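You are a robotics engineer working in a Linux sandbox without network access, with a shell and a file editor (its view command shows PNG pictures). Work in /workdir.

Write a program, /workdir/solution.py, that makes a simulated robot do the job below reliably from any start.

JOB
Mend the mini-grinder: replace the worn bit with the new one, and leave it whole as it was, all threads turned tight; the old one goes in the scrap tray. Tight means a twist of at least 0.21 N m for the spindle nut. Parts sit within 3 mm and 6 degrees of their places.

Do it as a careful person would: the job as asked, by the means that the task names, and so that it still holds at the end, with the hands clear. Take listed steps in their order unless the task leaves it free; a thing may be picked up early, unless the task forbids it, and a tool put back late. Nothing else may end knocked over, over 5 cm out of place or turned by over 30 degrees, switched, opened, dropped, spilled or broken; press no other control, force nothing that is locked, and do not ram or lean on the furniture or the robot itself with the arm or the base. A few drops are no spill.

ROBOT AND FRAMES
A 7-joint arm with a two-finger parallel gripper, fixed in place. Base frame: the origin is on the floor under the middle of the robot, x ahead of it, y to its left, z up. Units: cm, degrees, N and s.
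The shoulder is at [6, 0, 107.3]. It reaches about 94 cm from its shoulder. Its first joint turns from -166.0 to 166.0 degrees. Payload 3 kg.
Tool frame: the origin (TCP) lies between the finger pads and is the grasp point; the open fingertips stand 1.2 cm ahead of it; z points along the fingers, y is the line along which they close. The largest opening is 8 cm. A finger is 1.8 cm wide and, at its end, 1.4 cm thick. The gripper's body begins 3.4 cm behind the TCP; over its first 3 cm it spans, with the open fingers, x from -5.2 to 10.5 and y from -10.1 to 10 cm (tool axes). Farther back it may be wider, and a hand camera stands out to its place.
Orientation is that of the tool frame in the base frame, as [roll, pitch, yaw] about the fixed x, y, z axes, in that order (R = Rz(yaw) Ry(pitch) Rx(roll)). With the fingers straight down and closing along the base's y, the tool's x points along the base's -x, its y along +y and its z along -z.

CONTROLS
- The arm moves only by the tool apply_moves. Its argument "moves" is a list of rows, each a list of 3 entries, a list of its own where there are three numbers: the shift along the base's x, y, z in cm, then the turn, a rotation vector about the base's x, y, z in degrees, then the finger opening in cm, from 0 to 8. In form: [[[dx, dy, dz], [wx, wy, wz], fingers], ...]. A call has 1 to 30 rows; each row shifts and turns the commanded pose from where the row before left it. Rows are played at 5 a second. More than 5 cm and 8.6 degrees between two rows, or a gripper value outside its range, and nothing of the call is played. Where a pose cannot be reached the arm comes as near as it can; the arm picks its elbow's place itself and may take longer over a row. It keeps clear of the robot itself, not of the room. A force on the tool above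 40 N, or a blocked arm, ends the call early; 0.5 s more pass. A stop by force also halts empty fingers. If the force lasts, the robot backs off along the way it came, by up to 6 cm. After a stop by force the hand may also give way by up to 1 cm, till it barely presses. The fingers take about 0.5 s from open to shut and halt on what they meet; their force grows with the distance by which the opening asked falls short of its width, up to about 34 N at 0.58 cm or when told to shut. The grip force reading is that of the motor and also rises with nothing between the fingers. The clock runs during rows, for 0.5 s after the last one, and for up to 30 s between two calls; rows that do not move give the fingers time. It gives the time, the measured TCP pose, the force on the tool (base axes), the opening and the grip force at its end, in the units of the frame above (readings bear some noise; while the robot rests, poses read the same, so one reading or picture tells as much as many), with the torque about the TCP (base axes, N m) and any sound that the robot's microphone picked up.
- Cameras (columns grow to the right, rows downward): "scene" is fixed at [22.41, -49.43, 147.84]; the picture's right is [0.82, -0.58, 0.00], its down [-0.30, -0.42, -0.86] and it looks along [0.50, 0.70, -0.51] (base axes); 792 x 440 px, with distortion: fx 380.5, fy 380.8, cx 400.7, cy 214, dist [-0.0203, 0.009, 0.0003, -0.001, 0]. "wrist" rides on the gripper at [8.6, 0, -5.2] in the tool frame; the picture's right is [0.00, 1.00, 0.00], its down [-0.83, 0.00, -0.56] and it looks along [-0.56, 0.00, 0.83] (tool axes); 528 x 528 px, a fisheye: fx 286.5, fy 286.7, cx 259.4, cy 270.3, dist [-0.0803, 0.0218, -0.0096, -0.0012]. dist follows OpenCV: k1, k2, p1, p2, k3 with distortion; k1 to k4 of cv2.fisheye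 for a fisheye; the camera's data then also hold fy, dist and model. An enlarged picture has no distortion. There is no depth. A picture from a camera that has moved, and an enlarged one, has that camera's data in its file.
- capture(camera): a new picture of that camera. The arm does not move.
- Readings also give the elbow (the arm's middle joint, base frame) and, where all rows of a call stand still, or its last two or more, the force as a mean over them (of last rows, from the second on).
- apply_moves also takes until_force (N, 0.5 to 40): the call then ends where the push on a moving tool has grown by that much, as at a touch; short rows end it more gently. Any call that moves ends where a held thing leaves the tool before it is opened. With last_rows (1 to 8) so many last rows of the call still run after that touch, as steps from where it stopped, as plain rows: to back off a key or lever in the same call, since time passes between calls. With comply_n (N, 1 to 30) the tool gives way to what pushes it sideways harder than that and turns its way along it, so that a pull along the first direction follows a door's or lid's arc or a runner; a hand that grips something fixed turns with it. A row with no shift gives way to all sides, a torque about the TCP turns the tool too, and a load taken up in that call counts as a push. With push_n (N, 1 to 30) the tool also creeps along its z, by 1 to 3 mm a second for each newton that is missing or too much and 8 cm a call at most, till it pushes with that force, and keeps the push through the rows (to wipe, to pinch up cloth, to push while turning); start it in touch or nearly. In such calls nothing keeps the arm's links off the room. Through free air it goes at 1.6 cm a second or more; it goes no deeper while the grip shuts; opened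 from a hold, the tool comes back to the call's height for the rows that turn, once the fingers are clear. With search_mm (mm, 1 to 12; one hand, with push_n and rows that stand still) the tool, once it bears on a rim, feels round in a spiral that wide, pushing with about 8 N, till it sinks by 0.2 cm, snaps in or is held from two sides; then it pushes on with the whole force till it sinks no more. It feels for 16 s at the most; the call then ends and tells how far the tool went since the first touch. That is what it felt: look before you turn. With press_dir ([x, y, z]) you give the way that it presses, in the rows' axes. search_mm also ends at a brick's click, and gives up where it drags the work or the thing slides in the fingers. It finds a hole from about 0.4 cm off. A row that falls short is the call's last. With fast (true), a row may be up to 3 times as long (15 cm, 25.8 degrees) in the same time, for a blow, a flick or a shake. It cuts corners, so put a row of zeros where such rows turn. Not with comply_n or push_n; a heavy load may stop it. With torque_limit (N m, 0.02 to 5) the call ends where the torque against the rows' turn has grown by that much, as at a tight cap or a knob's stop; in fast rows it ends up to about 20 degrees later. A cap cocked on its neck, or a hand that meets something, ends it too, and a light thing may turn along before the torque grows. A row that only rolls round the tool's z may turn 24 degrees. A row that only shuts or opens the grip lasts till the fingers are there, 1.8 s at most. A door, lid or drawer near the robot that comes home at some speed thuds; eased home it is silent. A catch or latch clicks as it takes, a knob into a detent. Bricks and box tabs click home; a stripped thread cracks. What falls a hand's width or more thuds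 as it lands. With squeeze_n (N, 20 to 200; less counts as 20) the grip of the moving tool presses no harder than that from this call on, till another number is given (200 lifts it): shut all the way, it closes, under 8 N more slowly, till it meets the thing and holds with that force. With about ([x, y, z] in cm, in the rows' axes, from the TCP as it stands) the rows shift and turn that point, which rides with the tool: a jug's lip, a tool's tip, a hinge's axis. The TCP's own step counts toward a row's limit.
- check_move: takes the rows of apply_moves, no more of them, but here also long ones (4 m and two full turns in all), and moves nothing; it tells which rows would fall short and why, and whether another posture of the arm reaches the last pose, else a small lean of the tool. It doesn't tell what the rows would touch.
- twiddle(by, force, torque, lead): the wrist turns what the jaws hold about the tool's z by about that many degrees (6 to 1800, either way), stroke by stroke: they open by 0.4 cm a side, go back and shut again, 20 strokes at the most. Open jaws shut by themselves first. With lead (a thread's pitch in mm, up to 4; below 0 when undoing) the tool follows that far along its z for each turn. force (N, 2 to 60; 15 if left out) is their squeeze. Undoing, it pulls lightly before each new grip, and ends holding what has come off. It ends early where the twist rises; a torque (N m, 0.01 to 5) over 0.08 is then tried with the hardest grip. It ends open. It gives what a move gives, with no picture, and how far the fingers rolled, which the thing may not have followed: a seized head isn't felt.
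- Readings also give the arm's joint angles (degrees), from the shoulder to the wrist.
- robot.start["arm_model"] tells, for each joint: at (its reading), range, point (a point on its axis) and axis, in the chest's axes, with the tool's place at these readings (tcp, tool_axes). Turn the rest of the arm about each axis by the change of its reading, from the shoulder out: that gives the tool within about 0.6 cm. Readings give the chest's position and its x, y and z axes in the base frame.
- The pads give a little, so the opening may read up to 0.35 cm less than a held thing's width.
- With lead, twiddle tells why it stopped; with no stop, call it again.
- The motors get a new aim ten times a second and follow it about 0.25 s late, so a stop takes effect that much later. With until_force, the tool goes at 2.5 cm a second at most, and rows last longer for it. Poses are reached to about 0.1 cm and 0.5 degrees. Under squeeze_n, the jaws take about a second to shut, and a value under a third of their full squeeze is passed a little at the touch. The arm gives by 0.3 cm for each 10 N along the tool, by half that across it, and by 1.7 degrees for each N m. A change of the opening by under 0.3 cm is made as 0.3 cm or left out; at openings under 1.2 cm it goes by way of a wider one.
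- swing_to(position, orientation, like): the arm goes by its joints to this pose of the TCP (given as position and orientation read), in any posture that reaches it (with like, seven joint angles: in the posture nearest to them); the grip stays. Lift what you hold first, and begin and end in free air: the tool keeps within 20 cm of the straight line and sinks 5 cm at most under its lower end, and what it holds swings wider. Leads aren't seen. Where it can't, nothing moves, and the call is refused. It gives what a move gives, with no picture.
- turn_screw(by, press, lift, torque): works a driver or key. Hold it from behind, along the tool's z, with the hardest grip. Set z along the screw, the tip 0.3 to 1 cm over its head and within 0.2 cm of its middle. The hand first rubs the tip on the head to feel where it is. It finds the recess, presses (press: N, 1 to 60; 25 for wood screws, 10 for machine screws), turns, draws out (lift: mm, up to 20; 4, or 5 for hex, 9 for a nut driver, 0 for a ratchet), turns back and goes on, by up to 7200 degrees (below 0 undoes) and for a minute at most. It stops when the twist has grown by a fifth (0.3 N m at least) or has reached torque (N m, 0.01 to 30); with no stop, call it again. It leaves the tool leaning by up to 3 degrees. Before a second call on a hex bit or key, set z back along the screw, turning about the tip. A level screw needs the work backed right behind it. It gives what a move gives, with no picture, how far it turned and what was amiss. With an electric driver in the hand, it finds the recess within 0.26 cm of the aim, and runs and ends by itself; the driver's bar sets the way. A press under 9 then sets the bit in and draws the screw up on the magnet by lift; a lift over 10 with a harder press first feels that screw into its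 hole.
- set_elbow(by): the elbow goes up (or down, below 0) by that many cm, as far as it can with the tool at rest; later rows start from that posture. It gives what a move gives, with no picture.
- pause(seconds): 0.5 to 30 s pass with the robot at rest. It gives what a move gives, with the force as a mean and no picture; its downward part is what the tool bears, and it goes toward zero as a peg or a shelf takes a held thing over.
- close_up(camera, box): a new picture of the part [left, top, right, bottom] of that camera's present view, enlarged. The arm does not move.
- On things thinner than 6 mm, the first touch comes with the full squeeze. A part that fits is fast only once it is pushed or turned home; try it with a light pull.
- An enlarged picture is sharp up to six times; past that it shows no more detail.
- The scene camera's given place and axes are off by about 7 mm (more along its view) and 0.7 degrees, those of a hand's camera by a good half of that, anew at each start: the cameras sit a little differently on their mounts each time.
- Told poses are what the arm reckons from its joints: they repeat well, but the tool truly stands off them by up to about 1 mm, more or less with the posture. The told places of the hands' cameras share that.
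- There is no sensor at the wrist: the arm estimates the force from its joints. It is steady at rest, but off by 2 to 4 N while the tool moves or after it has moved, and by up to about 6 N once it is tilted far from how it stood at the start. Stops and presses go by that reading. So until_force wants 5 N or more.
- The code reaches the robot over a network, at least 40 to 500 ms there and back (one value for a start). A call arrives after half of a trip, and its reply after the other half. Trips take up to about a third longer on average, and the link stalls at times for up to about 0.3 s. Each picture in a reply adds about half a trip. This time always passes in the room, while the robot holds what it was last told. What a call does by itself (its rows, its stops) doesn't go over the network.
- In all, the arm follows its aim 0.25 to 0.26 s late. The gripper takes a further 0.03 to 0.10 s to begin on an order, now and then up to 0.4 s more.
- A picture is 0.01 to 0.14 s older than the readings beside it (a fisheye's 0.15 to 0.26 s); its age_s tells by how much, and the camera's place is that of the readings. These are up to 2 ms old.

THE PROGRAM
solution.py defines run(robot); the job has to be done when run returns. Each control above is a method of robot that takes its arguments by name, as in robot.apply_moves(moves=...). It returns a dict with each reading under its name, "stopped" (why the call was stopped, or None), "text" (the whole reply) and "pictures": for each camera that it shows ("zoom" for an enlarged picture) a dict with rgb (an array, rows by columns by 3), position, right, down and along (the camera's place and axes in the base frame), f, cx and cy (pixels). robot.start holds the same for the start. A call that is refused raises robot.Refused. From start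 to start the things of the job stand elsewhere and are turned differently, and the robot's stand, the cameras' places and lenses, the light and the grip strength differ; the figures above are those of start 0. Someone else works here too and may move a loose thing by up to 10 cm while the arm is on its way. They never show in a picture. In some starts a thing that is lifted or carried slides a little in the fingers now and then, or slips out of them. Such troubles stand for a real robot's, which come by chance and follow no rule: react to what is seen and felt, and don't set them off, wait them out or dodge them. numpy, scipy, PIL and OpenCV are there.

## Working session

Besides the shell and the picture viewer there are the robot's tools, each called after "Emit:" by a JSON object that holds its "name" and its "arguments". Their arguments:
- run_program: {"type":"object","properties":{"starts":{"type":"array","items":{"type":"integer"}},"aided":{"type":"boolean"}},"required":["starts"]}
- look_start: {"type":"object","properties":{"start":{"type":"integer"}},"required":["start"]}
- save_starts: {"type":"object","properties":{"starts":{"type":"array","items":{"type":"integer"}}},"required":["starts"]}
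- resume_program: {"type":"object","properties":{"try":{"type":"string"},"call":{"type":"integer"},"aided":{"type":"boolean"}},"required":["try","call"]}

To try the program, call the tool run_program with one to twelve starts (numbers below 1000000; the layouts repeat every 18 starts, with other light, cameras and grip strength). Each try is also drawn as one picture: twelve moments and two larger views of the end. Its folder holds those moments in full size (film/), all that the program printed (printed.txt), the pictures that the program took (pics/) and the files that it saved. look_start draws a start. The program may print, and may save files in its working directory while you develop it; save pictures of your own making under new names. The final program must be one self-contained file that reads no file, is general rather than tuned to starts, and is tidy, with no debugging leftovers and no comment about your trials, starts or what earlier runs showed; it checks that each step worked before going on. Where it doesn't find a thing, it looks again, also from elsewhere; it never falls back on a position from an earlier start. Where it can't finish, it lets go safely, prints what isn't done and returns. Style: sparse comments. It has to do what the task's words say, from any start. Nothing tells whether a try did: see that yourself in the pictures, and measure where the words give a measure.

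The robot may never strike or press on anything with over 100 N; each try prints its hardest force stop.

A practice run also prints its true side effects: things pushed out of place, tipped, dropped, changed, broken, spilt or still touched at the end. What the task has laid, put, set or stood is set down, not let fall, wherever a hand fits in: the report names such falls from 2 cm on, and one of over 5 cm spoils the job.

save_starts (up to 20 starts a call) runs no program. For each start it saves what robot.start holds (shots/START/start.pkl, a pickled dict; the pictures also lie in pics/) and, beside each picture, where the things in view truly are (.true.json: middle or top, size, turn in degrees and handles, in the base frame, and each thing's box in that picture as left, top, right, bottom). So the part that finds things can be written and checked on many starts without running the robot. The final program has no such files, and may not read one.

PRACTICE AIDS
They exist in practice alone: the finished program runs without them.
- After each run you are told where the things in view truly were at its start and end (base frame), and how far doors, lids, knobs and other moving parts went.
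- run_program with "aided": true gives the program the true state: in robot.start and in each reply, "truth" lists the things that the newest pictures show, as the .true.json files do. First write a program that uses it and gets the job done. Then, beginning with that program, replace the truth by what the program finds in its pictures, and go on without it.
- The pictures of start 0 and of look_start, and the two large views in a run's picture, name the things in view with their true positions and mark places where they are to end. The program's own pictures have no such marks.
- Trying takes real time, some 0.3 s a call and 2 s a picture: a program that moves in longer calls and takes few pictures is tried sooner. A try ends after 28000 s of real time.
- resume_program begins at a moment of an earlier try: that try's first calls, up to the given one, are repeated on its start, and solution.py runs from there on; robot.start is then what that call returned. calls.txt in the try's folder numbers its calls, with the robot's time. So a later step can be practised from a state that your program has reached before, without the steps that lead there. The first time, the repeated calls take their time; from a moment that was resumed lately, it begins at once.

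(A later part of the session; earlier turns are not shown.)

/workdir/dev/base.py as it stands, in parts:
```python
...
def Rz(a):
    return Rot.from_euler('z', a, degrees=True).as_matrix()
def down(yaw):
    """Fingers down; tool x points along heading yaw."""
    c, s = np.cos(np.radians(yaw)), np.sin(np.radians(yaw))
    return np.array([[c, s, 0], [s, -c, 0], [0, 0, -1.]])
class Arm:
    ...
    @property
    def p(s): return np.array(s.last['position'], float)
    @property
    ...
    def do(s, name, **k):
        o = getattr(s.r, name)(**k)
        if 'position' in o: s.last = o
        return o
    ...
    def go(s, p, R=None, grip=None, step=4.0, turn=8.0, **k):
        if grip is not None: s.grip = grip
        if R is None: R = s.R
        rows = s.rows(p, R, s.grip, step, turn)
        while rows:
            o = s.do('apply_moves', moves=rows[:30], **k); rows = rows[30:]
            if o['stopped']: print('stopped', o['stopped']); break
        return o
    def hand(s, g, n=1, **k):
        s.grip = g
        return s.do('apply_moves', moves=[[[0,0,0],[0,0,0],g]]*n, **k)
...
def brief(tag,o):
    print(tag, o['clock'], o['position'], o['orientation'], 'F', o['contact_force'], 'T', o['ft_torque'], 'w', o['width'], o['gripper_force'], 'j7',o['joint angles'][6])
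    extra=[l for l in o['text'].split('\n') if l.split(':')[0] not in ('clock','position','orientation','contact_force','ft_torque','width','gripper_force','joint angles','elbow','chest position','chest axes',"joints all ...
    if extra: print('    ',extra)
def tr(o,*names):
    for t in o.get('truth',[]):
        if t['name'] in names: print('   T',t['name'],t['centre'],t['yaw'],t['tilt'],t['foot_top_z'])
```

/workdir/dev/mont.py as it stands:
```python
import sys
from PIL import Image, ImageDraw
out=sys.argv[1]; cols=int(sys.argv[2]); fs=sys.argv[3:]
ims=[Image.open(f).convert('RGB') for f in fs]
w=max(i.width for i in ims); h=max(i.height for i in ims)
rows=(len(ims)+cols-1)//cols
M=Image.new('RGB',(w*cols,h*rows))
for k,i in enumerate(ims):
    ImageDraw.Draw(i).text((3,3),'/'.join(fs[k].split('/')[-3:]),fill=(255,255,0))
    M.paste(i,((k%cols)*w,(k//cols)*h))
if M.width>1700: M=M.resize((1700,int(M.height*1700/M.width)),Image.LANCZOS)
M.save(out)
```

```bash
cd /workdir/dev && cat >> base.py <<'EOF'
def turn_to(a, dyaw, **k):
    n=max(1,int(np.ceil(abs(dyaw)/20)))
    return a.do('apply_moves', moves=[[[0,0,0],[0,0,dyaw/n],a.grip]]*n, **k)
EOF
cat > e4.py <<'EOF'
def run(robot):
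    a = Arm(robot); a.grip=0
    yaw = -66; G = Rz(yaw)
    S = np.array([51.88,47.22,0])
    def P(x,y,z): return S+G@[x,y,0]+[0,0,z]
    def shot(box,*names):
        o=robot.close_up(camera='wrist', box=box); tr(o,*names); return o
    o = a.go(a.p+[0,0,3],step=1); brief('up',o)
    shot([180,230,340,390],'spindle nut')
    o = turn_to(a,-241); brief('turn',o)
    o = a.go(P(-5,-22,92), down(yaw-90))
    shot([180,270,340,430],'spindle nut')
    o = a.go(P(-5,-22,77)); o = a.go(P(-5,-22,74),step=0.3,until_force=6); brief('down',o)
    shot([180,270,340,430],'spindle nut')
    a.hand(4.5); o=a.go(a.p+[0,0,5]); 
    shot([180,200,340,360],'spindle nut')
    o=a.go(a.p+[0,0,15]); o=a.go(P(0,0,93)); o=a.go(P(0,0,87)); 
    shot([130,110,390,370]); shot([200,230,320,350])
    o=a.go(P(0,0,83.0),step=1); brief('at bit',o)
    o=a.hand(0); brief('shut',o); shot([180,270,340,430],'worn bit')
    o=a.go(a.p+[0,0,1],step=0.3); brief('lift',o)
    o=a.go(a.p+[0,0,4],step=0.5); brief('lift',o); shot([180,230,340,390],'worn bit')
    o=a.go(a.p+[0,0,5]); o=a.go([36.5,64.6,93]); o=a.go([36.5,64.6,78]); o=a.go([36.5,64.6,74],step=0.3,until_force=6); brief('tray',o)
    a.hand(4); o=a.go(a.p+[0,0,8]); shot([130,110,390,370],'worn bit')
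    o=a.go(a.p+[0,0,10]); o=a.go(P(0,0,93)); o=a.go(P(0,0,86));
    shot([130,110,390,370]); shot([200,230,320,350])
    turn_to(a,90); shot([130,110,390,370]); shot([200,230,320,350]); turn_to(a,-90)
    o=a.go(P(0,0,93)); B=np.array([66.5,35.7,0])
    o=a.go(B+[0,0,93]); o=a.go(B+[0,0,80]); shot([180,180,340,340],'new bit')
    o=a.go(B+[0,0,75.0],step=1); shot([180,270,340,430],'new bit'); o=a.hand(0); brief('shut',o)
    o=a.go(B+[0,0,92]); shot([180,270,340,430],'new bit')
    o=a.go(P(0,0,92)); o=a.go(P(0,0,87.2)); shot([180,230,340,390],'new bit')
    o=a.go(P(0,0,82.7),step=0.3,until_force=6); brief('ins',o); shot([180,230,340,390],'new bit')
EOF
cat base.py e4.py > ../solution.py
```

```text
(no output)
```

Emit:
{"name": "resume_program", "arguments": {"try": "004_start0", "call": 24, "aided": true}}

```text
start 0: the program ran to its end; ended at 270 s after 52 calls; force stops 0; side effects: mini bit is still touched; picture: runs/005_start0/film.png
truly, at the start (base frame, cm): mini-grinder middle [49.7, 46.2, 78.8], turned -66.0 degrees; new bit middle [66.5, 35.7, 74.2], turned 137.0 degrees; splash hood middle [52.6, 47.5, 83.9], turned -66.0 degrees; spindle nut middle [51.9, 47.2, 84.1], turned -66.0 degrees; worn bit middle [51.9, 47.2, 82.1], turned -66.0 degrees; mini scrap top [36.5, 64.6, 73.4], turned -57.0 degrees; scrap tray middle [36.5, 64.6, 74.4], turned -57.0 degrees
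truly, at the end (base frame, cm): mini-grinder middle [49.7, 46.2, 78.8], turned -66.0 degrees; new bit middle [52.0, 47.3, 85.8], turned 137.0 degrees; splash hood middle [26.8, 54.6, 76.3], turned -66.0 degrees; spindle nut middle [29.7, 42.8, 73.7], turned -69.0 degrees; worn bit middle [36.5, 64.6, 74.6], turned -66.0 degrees; mini scrap top [36.5, 64.6, 73.4], turned -57.0 degrees; grinder leaflet middle [66.9, 69.4, 86.3], turned -33.0 degrees; scrap tray middle [36.5, 64.6, 74.4], turned -57.0 degrees; spares board middle [65.0, 21.1, 74.0], turned -56.0 degrees
1] w 2.71 33.4 j7 24.5
   T spindle nut [29.7, 42.7, 90.9] -69.0 1 [90.1, 91.6]
stopped stopped in row 10: the force on the tool changed by as much as was asked; the commanded pose now lies on the row's line, as far along as the tool got
down 224.2 [29.73, 42.88, 74.79] [-179.7, -0.1, -156.6] F [0.7, 0.7, 0.4] T [-0.07, 0.22, 0.0] w 2.71 33.3 j7 50.9
     ["stopped in row 10: the force on the tool changed by as much as was asked; the commanded pose now lies on the row's line, as far along as the tool got"]
   T spindle nut [29.7, 42.8, 73.7] -69.0 0 [73.0, 74.4]
   T spindle nut [29.7, 42.8, 73.7] -69.0 0 [73.0, 74.4]
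at bit 232.4 [51.86, 47.27, 83.01] [-179.7, -0.1, -156.6] F [1.3, 0.9, 0.0] T [-0.31, 0.27, 0.15] w 4.51 0.2 j7 29.1
shut 233.9 [51.85, 47.26, 82.99] [-179.7, -0.1, -156.6] F [1.2, 1.0, -0.1] T [-0.29, 0.26, 0.13] w 2.46 33.7 j7 29.1
   T worn bit [51.9, 47.2, 82.1] -66.0 0 [80.9, 83.4]
lift 235.5 [51.83, 47.23, 84.0] [-179.7, -0.1, -156.6] F [0.9, 1.6, -1.0] T [-0.33, 0.2, -0.09] w 2.46 33.8 j7 29.0
lift 237.7 [51.82, 47.21, 87.93] [-179.7, -0.1, -156.6] F [1.3, -1.2, 1.1] T [0.18, 0.22, -0.15] w 2.46 33.6 j7 28.3
   T worn bit [51.8, 47.1, 87.1] -66.0 0 [85.8, 88.3]
stopped stopped in row 11: the force on the tool changed by as much as was asked; the commanded pose now lies on the row's line, as far along as the tool got
tray 245.1 [36.5, 64.68, 75.49] [-179.7, -0.1, -156.6] F [-0.2, -0.4, 1.8] T [0.25, 0.19, 0.33] w 2.46 34.2 j7 49.3
     ["stopped in row 11: the force on the tool changed by as much as was asked; the commanded pose now lies on the row's line, as far along as the tool got"]
   T worn bit [36.5, 64.6, 74.6] -66.0 0 [73.4, 75.9]
   T new bit [66.5, 35.7, 74.2] 137.0 0 [73.0, 75.5]
   T new bit [66.5, 35.7, 74.2] 137.0 0 [73.0, 75.5]
shut 263.1 [66.46, 35.64, 74.94] [-179.8, 0.0, -156.4] F [0.1, -0.7, 0.9] T [-0.03, -0.02, 0.24] w 2.45 34.2 j7 11.8
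   T new bit [66.6, 35.7, 91.3] 137.0 0 [90.1, 92.6]
   T new bit [52.0, 47.2, 86.5] 137.0 0 [85.3, 87.8]
stopped stopped in row 5: the force on the tool changed by as much as was asked; the commanded pose now lies on the row's line, as far along as the tool got
ins 269.5 [51.88, 47.28, 86.5] [-179.8, 0.0, -156.4] F [-0.7, 0.1, -0.6] T [-0.05, 0.07, 0.16] w 2.45 34.1 j7 27.9
     ["stopped in row 5: the force on the tool changed by as much as was asked; the commanded pose now lies on the row's line, as far along as the tool got"]
   T new bit [52.0, 47.3, 85.8] 137.0 0 [84.5, 87.1]
```

```bash
cd /workdir; ls runs; cat runs/005*/printed.txt
```

```text
002_start0
003_start0
004_start0
005_start0
up 214.7 [51.8, 47.1, 89.49] [179.2, 0.1, 85.5] F [1.8, -2.4, 0.2] T [0.43, 0.18, -0.12] w 2.71 33.6 j7 -194.9
   T spindle nut [51.9, 47.1, 88.4] 173.0 2 [87.6, 89.1]
turn 218.1 [51.8, 47.15, 89.51] [178.9, 0.2, -154.8] F [0.3, 0.1, -0.9] T [0.06, 0.08, 0.1] w 2.71 33.4 j7 24.5
   T spindle nut [29.7, 42.7, 90.9] -69.0 1 [90.1, 91.6]
stopped stopped in row 10: the force on the tool changed by as much as was asked; the commanded pose now lies on the row's line, as far along as the tool got
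down 224.2 [29.73, 42.88, 74.79] [-179.7, -0.1, -156.6] F [0.7, 0.7, 0.4] T [-0.07, 0.22, 0.0] w 2.71 33.3 j7 50.9
     ["stopped in row 10: the force on the tool changed by as much as was asked; the commanded pose now lies on the row's line, as far along as the tool got"]
   T spindle nut [29.7, 42.8, 73.7] -69.0 0 [73.0, 74.4]
   T spindle nut [29.7, 42.8, 73.7] -69.0 0 [73.0, 74.4]
at bit 232.4 [51.86, 47.27, 83.01] [-179.7, -0.1, -156.6] F [1.3, 0.9, 0.0] T [-0.31, 0.27, 0.15] w 4.51 0.2 j7 29.1
shut 233.9 [51.85, 47.26, 82.99] [-179.7, -0.1, -156.6] F [1.2, 1.0, -0.1] T [-0.29, 0.26, 0.13] w 2.46 33.7 j7 29.1
   T worn bit [51.9, 47.2, 82.1] -66.0 0 [80.9, 83.4]
lift 235.5 [51.83, 47.23, 84.0] [-179.7, -0.1, -156.6] F [0.9, 1.6, -1.0] T [-0.33, 0.2, -0.09] w 2.46 33.8 j7 29.0
lift 237.7 [51.82, 47.21, 87.93] [-179.7, -0.1, -156.6] F [1.3, -1.2, 1.1] T [0.18, 0.22, -0.15] w 2.46 33.6 j7 28.3
   T worn bit [51.8, 47.1, 87.1] -66.0 0 [85.8, 88.3]
stopped stopped in row 11: the force on the tool changed by as much as was asked; the commanded pose now lies on the row's line, as far along as the tool got
tray 245.1 [36.5, 64.68, 75.49] [-179.7, -0.1, -156.6] F [-0.2, -0.4, 1.8] T [0.25, 0.19, 0.33] w 2.46 34.2 j7 49.3
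     ["stopped in row 11: the force on the tool changed by as much as was asked; the commanded pose now lies on the row's line, as far along as the tool got"]
   T worn bit [36.5, 64.6, 74.6] -66.0 0 [73.4, 75.9]
   T new bit [66.5, 35.7, 74.2] 137.0 0 [73.0, 75.5]
   T new bit [66.5, 35.7, 74.2] 137.0 0 [73.0, 75.5]
shut 263.1 [66.46, 35.64, 74.94] [-179.8, 0.0, -156.4] F [0.1, -0.7, 0.9] T [-0.03, -0.02, 0.24] w 2.45 34.2 j7 11.8
   T new bit [66.6, 35.7, 91.3] 137.0 0 [90.1, 92.6]
   T new bit [52.0, 47.2, 86.5] 137.0 0 [85.3, 87.8]
stopped stopped in row 5: the force on the tool changed by as much as was asked; the commanded pose now lies on the row's line, as far along as the tool got
ins 269.5 [51.88, 47.28, 86.5] [-179.8, 0.0, -156.4] F [-0.7, 0.1, -0.6] T [-0.05, 0.07, 0.16] w 2.45 34.1 j7 27.9
     ["stopped in row 5: the force on the tool changed by as much as was asked; the commanded pose now lies on the row's line, as far along as the tool got"]
   T new bit [52.0, 47.3, 85.8] 137.0 0 [84.5, 87.1]
```

```bash
cd /workdir; ls runs/005_start0/pics/*.png | wc -l; python3 dev/mont.py pics/m.png 4 $(ls runs/005_start0/pics/*.png | tail -18 | head -16); cat runs/005_start0/calls.txt | tail -12 | tr '\n' ';'
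```

```text
18
65 259.9 s apply_moves;66 260.0 s close_up;67 261.9 s apply_moves;68 262.0 s close_up;69 263.1 s apply_moves;70 264.9 s apply_moves;71 265.0 s close_up;72 266.6 s apply_moves;73 267.7 s apply_moves;74 267.8 s close_up;75 269.5 s apply_moves;76 269.6 s close_up;
```

View /workdir/pics/m.png

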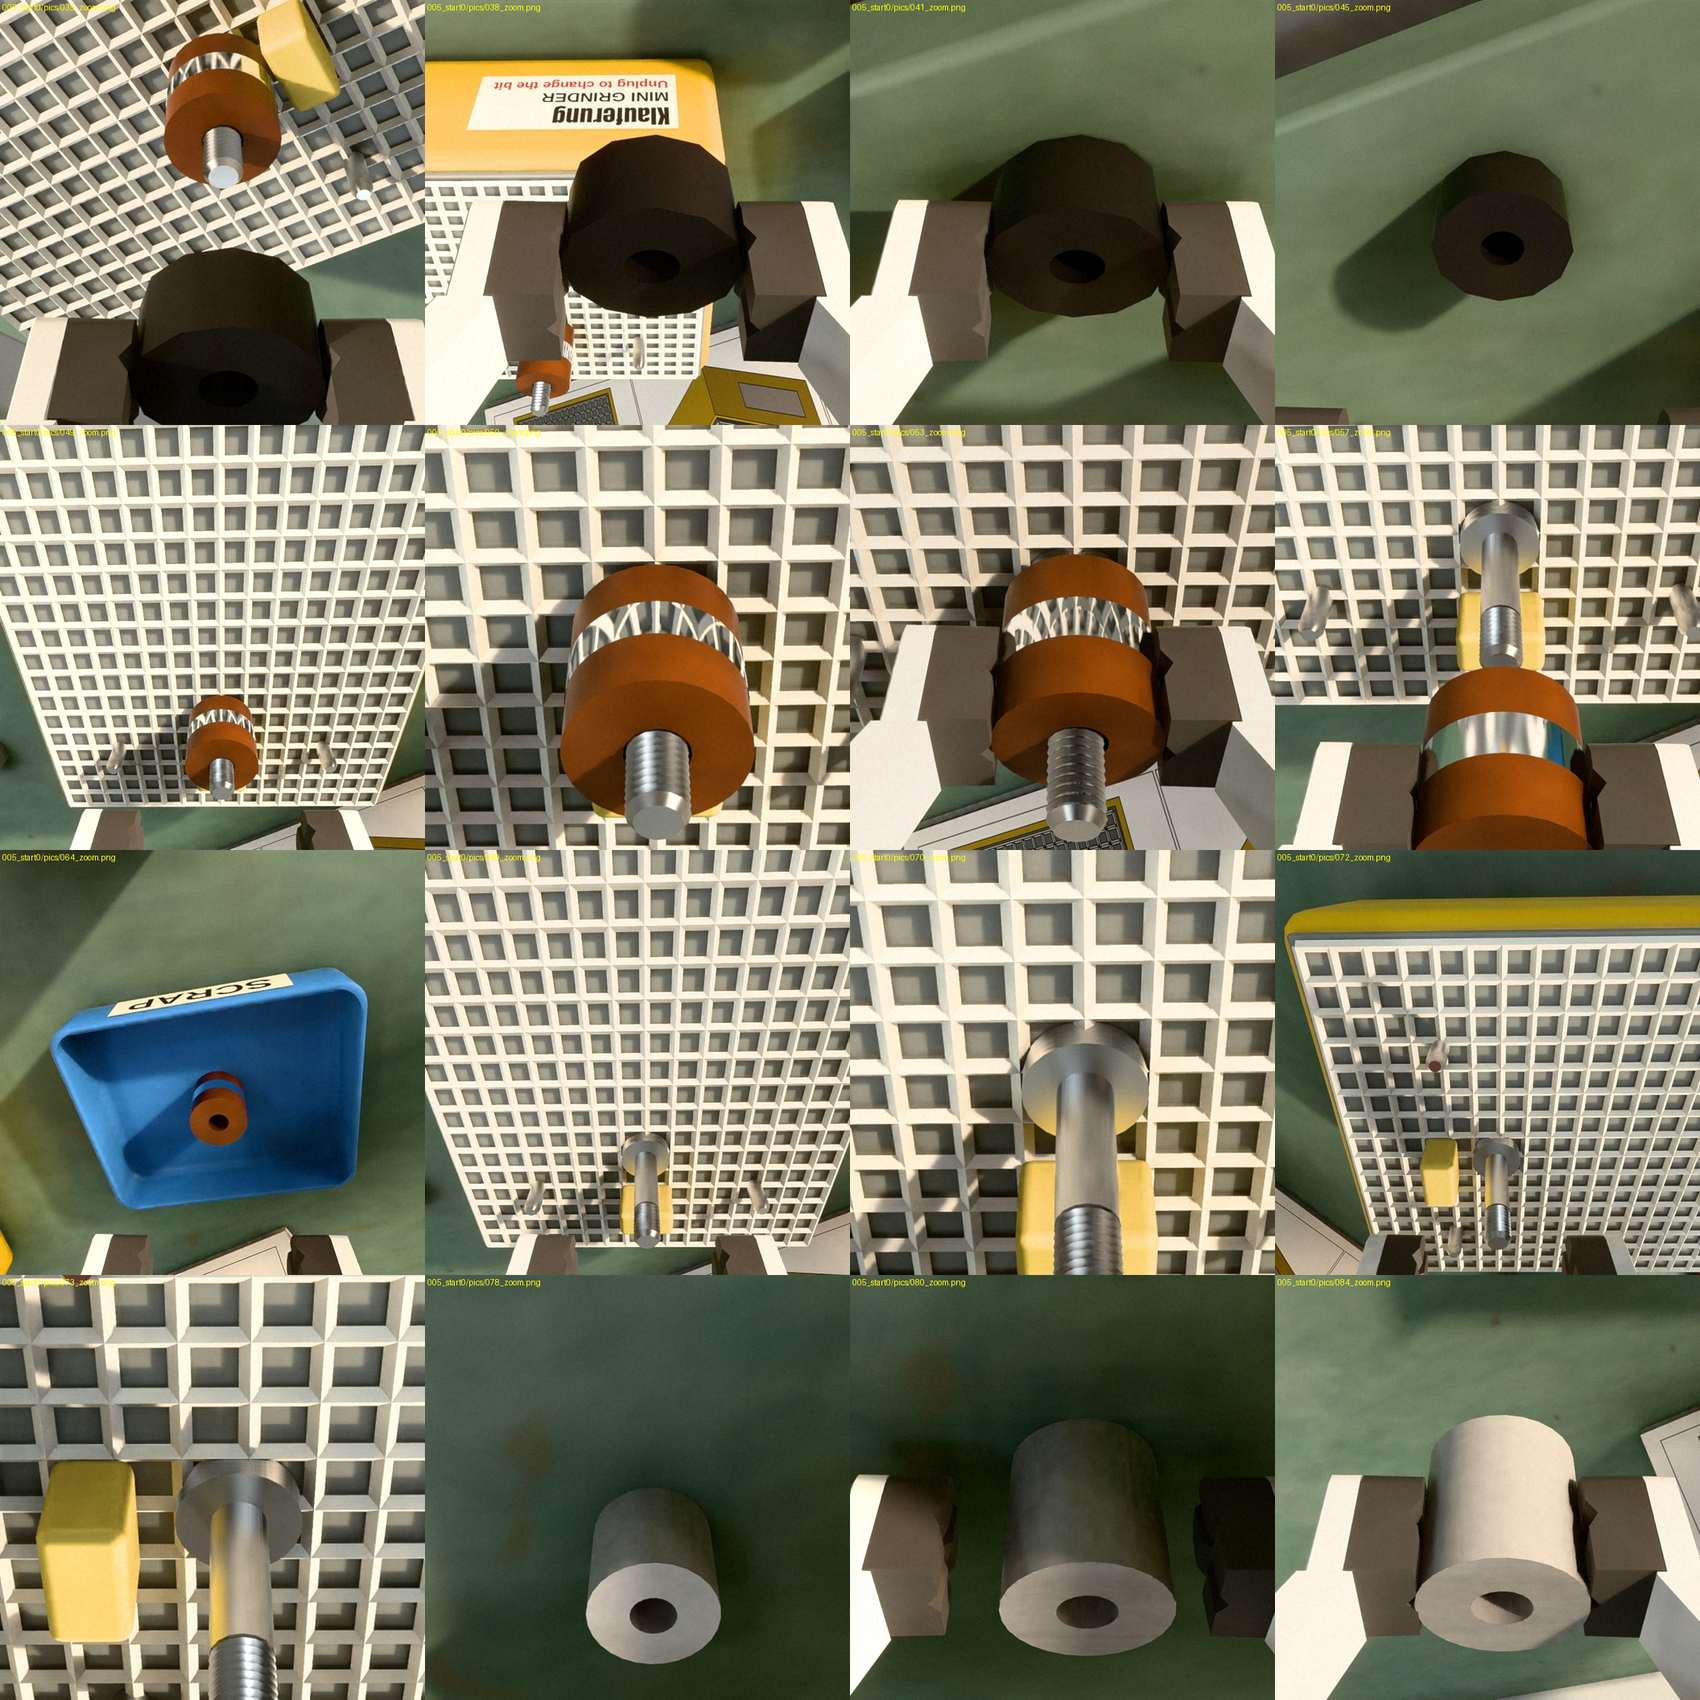

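```bash
cd /workdir/dev && cat > e5.py <<'EOF'
def run(robot):
    a = Arm(robot); a.grip=0
    yaw = -66; G = Rz(yaw)
    S = np.array([51.88,47.22,0])
    def P(x,y,z): return S+G@[x,y,0]+[0,0,z]
    def shot(box,*names):
        o=robot.close_up(camera='wrist', box=box); tr(o,*names); return o
    Z=[[0,0,0],[0,0,0],0]
    o=a.go(P(0,0,82.7),step=0.3,until_force=6); brief('ins',o)
    o=a.do('apply_moves',moves=[Z]*2,push_n=8,search_mm=3); brief('search',o); shot([180,230,340,390],'new bit')
    o=a.go([*a.p[:2],82.3],step=0.3,until_force=8); brief('ins',o); shot([180,230,340,390],'new bit')
    o=a.hand(4.5); o=a.go(a.p+[0,0,9]); shot([180,180,340,340],'new bit')
    N=np.array([29.7,42.8,0])
    o=a.go(N+[0,0,92],down(yaw-90)); o=a.go(N+[0,0,78]); o=a.go(N+[0,0,74.6],step=1); o=a.hand(0); brief('shut',o)
    o=a.go(N+[0,0,92]); o=a.go(P(0,0,92)); o=a.go(P(0,0,86.8)); shot([180,230,340,390],'spindle nut')
    o=a.go(P(0,0,84.5),step=0.2,until_force=6); brief('nut on',o); shot([180,230,340,390],'spindle nut')
    o=a.do('apply_moves',moves=[[[0,0,0],[0,0,20],0]]*6,push_n=4); brief('back',o); shot([180,230,340,390],'spindle nut')
    o=a.do('apply_moves',moves=[[[0,0,0],[0,0,-20],0]]*10,push_n=4,torque_limit=0.3); brief('fwd',o); shot([180,230,340,390],'spindle nut')
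    for k in range(4):
        o = a.do('twiddle', by=900, lead=1.25, force=20, torque=0.3); brief('tw',o)
        o=robot.close_up(camera='wrist', box=[180,270,340,430]); tr(o,'spindle nut','new bit','mini-grinder')
        if a.last['stopped']: break
EOF
cat base.py e5.py > ../solution.py
```

```text
(no output)
```

Emit:
{"name": "resume_program", "arguments": {"try": "005_start0", "call": 73, "aided": true}}

```text
start 0: the program ran to its end; ended at 443 s after 28 calls; force stops 0; side effects: none; picture: runs/006_start0/film.png
truly, at the start (base frame, cm): mini-grinder middle [49.7, 46.2, 78.8], turned -66.0 degrees; new bit middle [66.5, 35.7, 74.2], turned 137.0 degrees; splash hood middle [52.6, 47.5, 83.9], turned -66.0 degrees; spindle nut middle [51.9, 47.2, 84.1], turned -66.0 degrees; worn bit middle [51.9, 47.2, 82.1], turned -66.0 degrees; mini scrap top [36.5, 64.6, 73.4], turned -57.0 degrees; scrap tray middle [36.5, 64.6, 74.4], turned -57.0 degrees
truly, at the end (base frame, cm): mini-grinder middle [49.7, 46.1, 78.8], turned -65.0 degrees; new bit middle [51.8, 47.1, 82.1], turned 137.0 degrees; splash hood middle [26.8, 54.6, 76.3], turned -66.0 degrees; spindle nut middle [51.9, 47.1, 84.1], turned -88.0 degrees; worn bit middle [36.5, 64.6, 74.6], turned -66.0 degrees; mini scrap top [36.5, 64.6, 73.4], turned -57.0 degrees; scrap tray middle [36.5, 64.6, 74.4], turned -57.0 degrees; grinder leaflet middle [66.9, 69.4, 86.3], turned -33.0 degrees; spares board middle [65.0, 21.1, 74.0], turned -56.0 degrees
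82.85] [179.8, 0.8, -156.9] F [0.2, -1.0, 1.0] T [0.02, 0.24, 0.2] w 2.45 34.2 j7 29.0
     ["stopped in row 10: the force on the tool changed by as much as was asked; the commanded pose now lies on the row's line, as far along as the tool got"]
   T new bit [51.9, 47.1, 82.2] 136.0 1 [80.9, 83.4]
   T new bit [51.9, 47.2, 82.1] 136.0 0 [80.9, 83.4]
shut 286.2 [29.74, 42.79, 74.62] [179.9, 0.0, -156.0] F [0.8, -1.0, 0.2] T [-0.13, 0.18, 0.1] w 2.71 34.4 j7 50.7
   T spindle nut [51.8, 47.2, 85.9] -69.0 0 [85.2, 86.6]
stopped stopped in row 7: the force on the tool changed by as much as was asked; the commanded pose now lies on the row's line, as far along as the tool got
nut on 293.3 [51.86, 47.22, 85.74] [179.9, 0.1, -156.0] F [1.5, -0.3, 0.3] T [0.0, 0.35, 0.11] w 2.71 33.8 j7 28.2
     ["stopped in row 7: the force on the tool changed by as much as was asked; the commanded pose now lies on the row's line, as far along as the tool got"]
   T spindle nut [51.9, 47.1, 84.8] -69.0 0 [84.1, 85.5]
back 295.6 [51.89, 47.14, 85.58] [-179.9, 0.1, -36.3] F [-1.5, 2.0, 3.4] T [-0.08, 0.04, -0.52] w 2.73 31.6 j7 -80.3
   T spindle nut [51.9, 47.1, 84.8] -66.0 0 [84.1, 85.5]
fwd 297.1 [51.85, 47.11, 85.56] [180.0, 0.1, -70.0] F [1.4, 1.0, -0.1] T [-0.25, 0.24, 0.11] w 2.72 31.3 j7 -49.9
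     ['stopped in row 3: the torque grew by the amount asked; the commanded pose is now the measured one']
   T spindle nut [51.9, 47.1, 84.8] -100.0 0 [84.1, 85.5]
tw 347.9 [51.83, 47.14, 85.22] [179.3, -0.2, 109.5] F [1.7, 0.6, 0.2] T [-0.17, 0.37, 0.14] w 4.24 0.1 j7 111.3
     ['fingers rolled: 900.0', 'strokes: 6']
   T mini-grinder [49.7, 46.1, 78.8] -65.0 0 [73.0, 84.5]
   T new bit [51.8, 47.2, 82.1] 137.0 0 [80.9, 83.4]
   T spindle nut [51.9, 47.1, 84.5] 80.0 0 [83.8, 85.2]
tw 407.7 [51.84, 47.2, 84.97] [179.7, 0.2, 109.0] F [2.0, -0.3, -0.2] T [0.1, 0.4, -0.01] w 4.24 0.0 j7 111.7
     ['fingers rolled: 900.0', 'strokes: 6']
   T mini-grinder [49.7, 46.1, 78.8] -65.0 0 [73.0, 84.5]
   T new bit [51.8, 47.1, 82.1] 137.0 0 [80.9, 83.4]
   T spindle nut [51.9, 47.1, 84.2] -99.0 0 [83.5, 84.9]
tw 442.5 [51.79, 47.23, 84.82] [-179.9, 0.2, 168.1] F [2.7, 0.2, -0.8] T [-0.17, 0.38, -0.01] w 4.27 0.1 j7 58.2
     ['fingers rolled: 322.0', 'strokes: 4', 'stopped: the twist at the wrist rose to the torque asked for']
   T mini-grinder [49.7, 46.1, 78.8] -65.0 0 [73.0, 84.5]
   T new bit [51.8, 47.1, 82.1] 137.0 0 [80.9, 83.4]
   T spindle nut [51.9, 47.1, 84.1] -88.0 0 [83.4, 84.8]
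```

```bash
cd /workdir; head -c 2600 runs/006*/printed.txt
```

```text
stopped stopped in row 5: the force on the tool changed by as much as was asked; the commanded pose now lies on the row's line, as far along as the tool got
ins 269.3 [51.82, 47.24, 86.36] [-179.8, 0.0, -156.4] F [-0.4, 0.2, -1.5] T [0.06, 0.18, 0.22] w 2.45 34.4 j7 28.0
     ["stopped in row 5: the force on the tool changed by as much as was asked; the commanded pose now lies on the row's line, as far along as the tool got"]
search 273.9 [51.71, 47.14, 85.23] [179.7, 0.9, -156.9] F [-0.3, 0.7, -1.5] T [0.33, -0.02, 0.19] w 2.45 34.2 j7 28.6
     ['the tool went since the first touch: [-0.1, -0.12, -0.06]', 'stopped in row 2: it sank and bears again, or is held from two sides; the commanded pose is now the measured one']
   T new bit [51.9, 47.1, 84.6] 136.0 1 [83.3, 85.8]
stopped stopped in row 10: the force on the tool changed by as much as was asked; the commanded pose now lies on the row's line, as far along as the tool got
ins 277.1 [51.75, 47.15, 82.85] [179.8, 0.8, -156.9] F [0.2, -1.0, 1.0] T [0.02, 0.24, 0.2] w 2.45 34.2 j7 29.0
     ["stopped in row 10: the force on the tool changed by as much as was asked; the commanded pose now lies on the row's line, as far along as the tool got"]
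   T new bit [51.9, 47.1, 82.2] 136.0 1 [80.9, 83.4]
   T new bit [51.9, 47.2, 82.1] 136.0 0 [80.9, 83.4]
shut 286.2 [29.74, 42.79, 74.62] [179.9, 0.0, -156.0] F [0.8, -1.0, 0.2] T [-0.13, 0.18, 0.1] w 2.71 34.4 j7 50.7
   T spindle nut [51.8, 47.2, 85.9] -69.0 0 [85.2, 86.6]
stopped stopped in row 7: the force on the tool changed by as much as was asked; the commanded pose now lies on the row's line, as far along as the tool got
nut on 293.3 [51.86, 47.22, 85.74] [179.9, 0.1, -156.0] F [1.5, -0.3, 0.3] T [0.0, 0.35, 0.11] w 2.71 33.8 j7 28.2
     ["stopped in row 7: the force on the tool changed by as much as was asked; the commanded pose now lies on the row's line, as far along as the tool got"]
   T spindle nut [51.9, 47.1, 84.8] -69.0 0 [84.1, 85.5]
back 295.6 [51.89, 47.14, 85.58] [-179.9, 0.1, -36.3] F [-1.5, 2.0, 3.4] T [-0.08, 0.04, -0.52] w 2.73 31.6 j7 -80.3
   T spindle nut [51.9, 47.1, 84.8] -66.0 0 [84.1, 85.5]
fwd 297.1 [51.85, 47.11, 85.56] [180.0, 0.1, -70.0] F [1.4, 1.0, -0.1] T [-0.25, 0.24, 0.11] w 2.72 31.3 j7 -49.9
     ['stopped in row 3: the torque grew by the amount asked; the commanded pose is now the measured one']
   T spindle nut [51.9, 47.1, 84.8] -100.0 0 [84.1, 85.5]
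tw 347.9 [51.83, 47.14, 85.22] [179.3, -0.2, 109.5] F [1.7, 0.6, 0.2] T [-0.17, 0.37, 0.14] w 4.24 0.1 j7 111.3
     ['fingers rolled: 900.0', 'strokes: 6']
   T mini-gri
```

```bash
cd /workdir/dev && cat > pv.py <<'EOF'
import json, numpy as np, cv2, glob
from PIL import Image
def load(f):
    f=f.replace('.png','').replace('.json','')
    d=json.load(open(f+'.json'))
    for k in ('position','right','down','along','dist'):
        if k in d: d[k]=np.array(d[k],float)
    d['rgb']=np.array(Image.open(f+'.png').convert('RGB'))
    return d
def save(name,ims,cols=3,maxw=1700):
    h=max(i.shape[0] for i in ims); w=max(i.shape[1] for i in ims)
    rows=(len(ims)+cols-1)//cols; cols=min(cols,len(ims))
    M=np.zeros((rows*h,cols*w,3),np.uint8)
    for k,i in enumerate(ims):
        if i.dtype!=np.uint8: i=np.clip(i,0,255).astype(np.uint8)
        if i.ndim==2: i=np.dstack([i]*3)
        M[k//cols*h:k//cols*h+i.shape[0],k%cols*w:k%cols*w+i.shape[1]]=i
    if M.shape[1]>maxw: M=cv2.resize(M,None,fx=maxw/M.shape[1],fy=maxw/M.shape[1],interpolation=cv2.INTER_AREA)
    Image.fromarray(M).save('/workdir/pics/'+name+'.png')
EOF
cat > t1.py <<'EOF'
from pv import *
from base import Rz
def proj(p,X):
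    c=(X-p['position'])@np.array([p['right'],p['down'],p['along']]).T
    if p.get('model')=='fisheye':
        r=np.hypot(c[...,0],c[...,1]); th=np.arctan2(r,c[...,2]); k=p['dist']; t2=th*th
        s=th*(1+t2*(k[0]+t2*(k[1]+t2*(k[2]+t2*k[3]))))/r
        return np.stack([c[...,0]*s*p['f']+p['cx'],c[...,1]*s*p['fy']+p['cy']],-1)
    return np.stack([c[...,0]/c[...,2]*p['f']+p['cx'],c[...,1]/c[...,2]*p['f']+p['cy']],-1)
ims=[]
for f in ['003_start0/pics/002_wrist','003_start0/pics/027_zoom','005_start0/pics/069_zoom','005_start0/pics/072_zoom']:
    p=load('/workdir/runs/'+f)
    s=40; u,v=np.meshgrid(np.arange(-10*s,10*s)/s,-np.arange(-8*s,12*s)/s)
    X=np.stack([u,v,0*u],-1)@Rz(-66).T+[51.88,47.22,80.6]
    m=proj(p,X).astype(np.float32)
    im=cv2.remap(p['rgb'],m[...,0],m[...,1],cv2.INTER_CUBIC)
    cv2.drawMarker(im,(10*s,8*s),(0,255,0))
    ims.append(im)
save('m',ims,2)
EOF
python3 t1.py; cat /workdir/shots/{4,16,11}/pics/000_scene.true.json | grep -o '"name": "new bit[^}]*'
```

```text
"name": "new bit", "centre": [68.7, 29.0, 74.2], "size": [2.5, 2.5, 2.5], "yaw": 148.0, "tilt": 90, "foot_top_z": [72.7, 75.7], "box": [220, 215, 233, 226]
"name": "new bit", "centre": [72.3, 29.3, 74.6], "size": [2.5, 2.5, 2.5], "yaw": -66.0, "tilt": 25, "foot_top_z": [72.9, 76.4], "box": [125, 292, 147, 307]
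"name": "new bit", "centre": [70.8, 20.4, 74.2], "size": [2.5, 2.5, 2.5], "yaw": -55.0, "tilt": 90, "foot_top_z": [72.7, 75.7], "box": [357, 154, 369, 166]
```

View /workdir/pics/m.png

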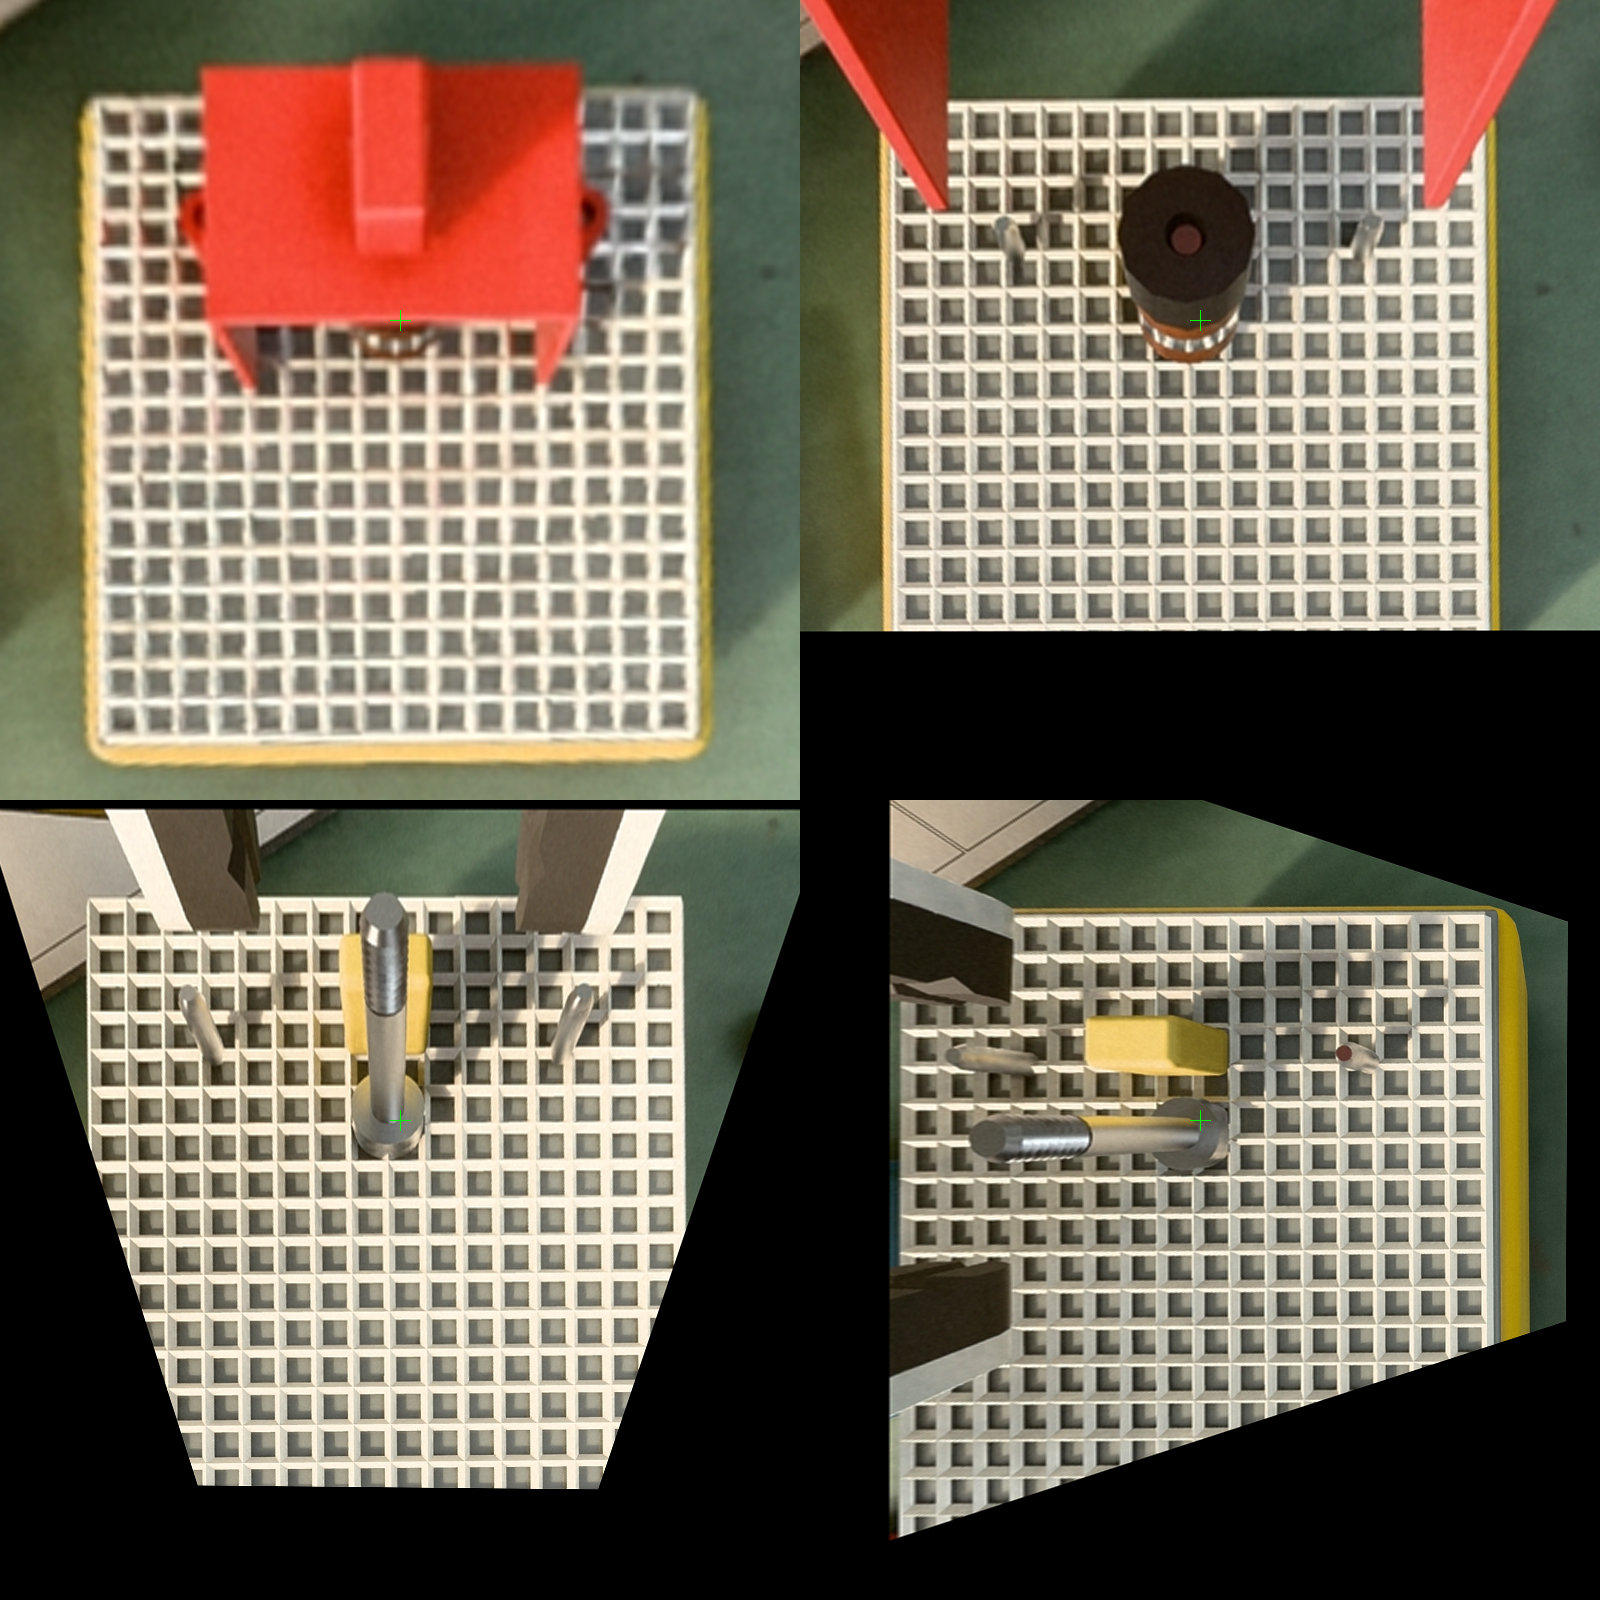

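```bash
cd /workdir/dev && cat > core0.py <<'EOF'
import numpy as np, cv2, pickle
from scipy.spatial.transform import Rotation
UP = np.array([0.0, 0.0, 1.0])
def rot(v): return Rotation.from_rotvec(v, degrees=True).as_matrix()
def rot_z(a): return rot([0, 0, a])
def hand_axes(heading, lean=0.0):
    return rot_z(heading) @ rot([0, -lean, 0]) @ np.diag([1.0, -1.0, -1.0])
def heading_of(R): return np.degrees(np.arctan2(R[0, 1], -R[1, 1]))
def azimuth(p): return np.degrees(np.arctan2(p[1], p[0] - 6))
def proj(p,X):
    c=(X-p['position'])@np.array([p['right'],p['down'],p['along']]).T
    r=np.hypot(c[...,0],c[...,1]); th=np.arctan2(r,c[...,2]); k=p['dist']; t2=th*th
    s=th*(1+t2*(k[0]+t2*(k[1]+t2*(k[2]+t2*k[3]))))/r
    return np.stack([c[...,0]*s*p['f']+p['cx'],c[...,1]*s*p['fy']+p['cy']],-1)
class Arm:
    def __init__(s, robot):
        s.r = robot; s.last = robot.start; s.grip = robot.start['width']; s.log=[]
        w=robot.start['pictures'].get('wrist') or robot.capture(camera='wrist')['pictures']['wrist']
        s.lens=w; A=np.array([w['right'],w['down'],w['along']])
        s.camp=s.R.T@(w['position']-s.p); s.camA=A@s.R
    @property
    def p(s): return np.array(s.last['position'], float)
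    @property
    def R(s): return Rotation.from_euler('xyz', s.last['orientation'], degrees=True).as_matrix()
    def do(s, name, **k):
        o = getattr(s.r, name)(**k)
        if 'position' in o: s.last = o
        return o
    def go(s, p, h=None, lean=0, grip=None, step=4.5, **k):
        if grip is not None: s.grip = grip
        p=np.array(p,float); p0,R0=s.p,s.R; h0=heading_of(R0)
        if h is None: h=h0
        def unwrap(h,q):
            az=azimuth(q)+45; return (h-az)%360+az
        dh=unwrap(h,p)-unwrap(h0,p0)
        rest=Rotation.from_matrix((rot_z(dh)@R0).T@hand_axes(h,lean)).as_rotvec(degrees=True)
        n=max(1,int(np.ceil(max(np.linalg.norm(p-p0)/step,np.hypot(dh,np.linalg.norm(rest))/8))))
        Rs=[rot_z(dh*i/n)@R0@rot(rest*i/n) for i in range(n+1)]
        rows=[[((p-p0)/n).tolist(),Rotation.from_matrix(b@a.T).as_rotvec(degrees=True).tolist(),float(s.grip)] for a,b in zip(Rs,Rs[1:])]
        while rows:
            o = s.do('apply_moves', moves=rows[:30], **k); rows = rows[30:]
            if o['stopped'] or 'out of reach' in o['text']: print('stopped', o['stopped'],o['text'][-250:]); break
        return o
    def hand(s, g, n=1, **k):
        s.grip = g
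        return s.do('apply_moves', moves=[[[0,0,0],[0,0,0],g]]*n, **k)
    def shot(s,tag,pts=None):
        if pts is None:
            o=s.r.capture(camera='wrist'); pic=o['pictures']['wrist']
        else:
            A=s.camA@s.R.T
            uv=proj(dict(s.lens,position=s.p+s.R@s.camp,right=A[0],down=A[1],along=A[2]),np.array(pts))
            lo,hi=uv.min(0),uv.max(0); c=(lo+hi)/2; r=np.clip((hi-lo).max()/2,44,150); c=np.clip(c,r,527-r)
            o=s.r.close_up(camera='wrist',box=[int(v) for v in (*(c-r),*(c+r))]); pic=o['pictures']['zoom']
        s.log.append(dict(tag=tag,pic=pic,read={k:v for k,v in s.last.items() if k not in('pictures',)},truth=o.get('truth')))
        return o
def truth(o, name):
    for t in o.get('truth', []):
        if t['name']==name: return t
def cube(c,r): return np.array(c)+r*np.array([[i,j,k] for i in(-1,1) for j in(-1,1) for k in(-1,1)])
def brief(tag,o):
    print(tag, o['clock'], o['position'], o['orientation'], 'F', o['contact_force'], 'T', o['ft_torque'], 'w', o['width'], o['gripper_force'], 'j7',o['joint angles'][6])
    extra=[l for l in o['text'].split('\n') if l.split(':')[0] not in ('clock','position','orientation','contact_force','ft_torque','width','gripper_force','joint angles','elbow','chest position','chest axes',"joints allow a turn about the tool's z of",'mean force')]
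    if extra: print('    ',[e[:110] for e in extra])
def tr(o,*names):
    for t in o.get('truth',[]):
        if t['name'] in names: print('   T',t['name'],t['centre'],t['yaw'],t['tilt'],t['foot_top_z'])
EOF
cat > s1.py <<'EOF'
def run(robot):
    a = Arm(robot)
    g = truth(robot.start,'mini-grinder'); yaw=g['yaw']; G=rot_z(yaw)
    S = np.array(g['centre'])*[1,1,0]+G@[0,2.4,0]
    def P(x,y,z): return S+G@[x,y,0]+[0,0,z]
    az=azimuth(S); rad=rot_z(az)@[1,0,0]; tan=rot_z(az)@[0,1,0]
    grid=[P(x,y,80.6) for x in(-8,8) for y in(-10.5,6)]
    a.go(S-rad*7+[0,0,105],az+180); o=a.shot('over')
    b=truth(o,'new bit') or truth(robot.start,'new bit')
    a.go(S-rad*10+tan*14+[0,0,105],az+180); a.shot('overL')
    a.go(S-rad*10-tan*14+[0,0,105],az+180); o=a.shot('overR'); b=truth(o,'new bit') or b
    a.go(P(0,-2,97),yaw-90); a.shot('cal',grid)
    a.go(P(0,-2,92),yaw-90); a.shot('cal',grid)
    for d in (-70,70):
        a.go(P(0,-2,92),yaw-90+d); a.shot('cal',grid)
    a.go(P(0,-2,94),yaw-90,lean=20); a.shot('cal',grid)
    B=np.array(b['centre']); azb=azimuth(B); r=rot_z(azb)@[1,0,0]; t=rot_z(azb)@[0,1,0]
    back=max(0,np.hypot(B[0]-6,B[1])-75)
    a.go(B*[1,1,0]-r*back+[0,0,94],azb+180); a.shot('bitfar',cube(B,5))
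    a.go(B*[1,1,0]-r*back+[0,0,86],azb+180-35); a.shot('bit',cube(B,2.5))
    a.go(B*[1,1,0]-r*back+[0,0,86],azb+180+35); a.shot('bit',cube(B,2.5))
    pickle.dump(dict(start=robot.start,log=a.log),open('data.pkl','wb'))
EOF
cat core0.py s1.py > ../solution.py
```

```text
(no output)
```

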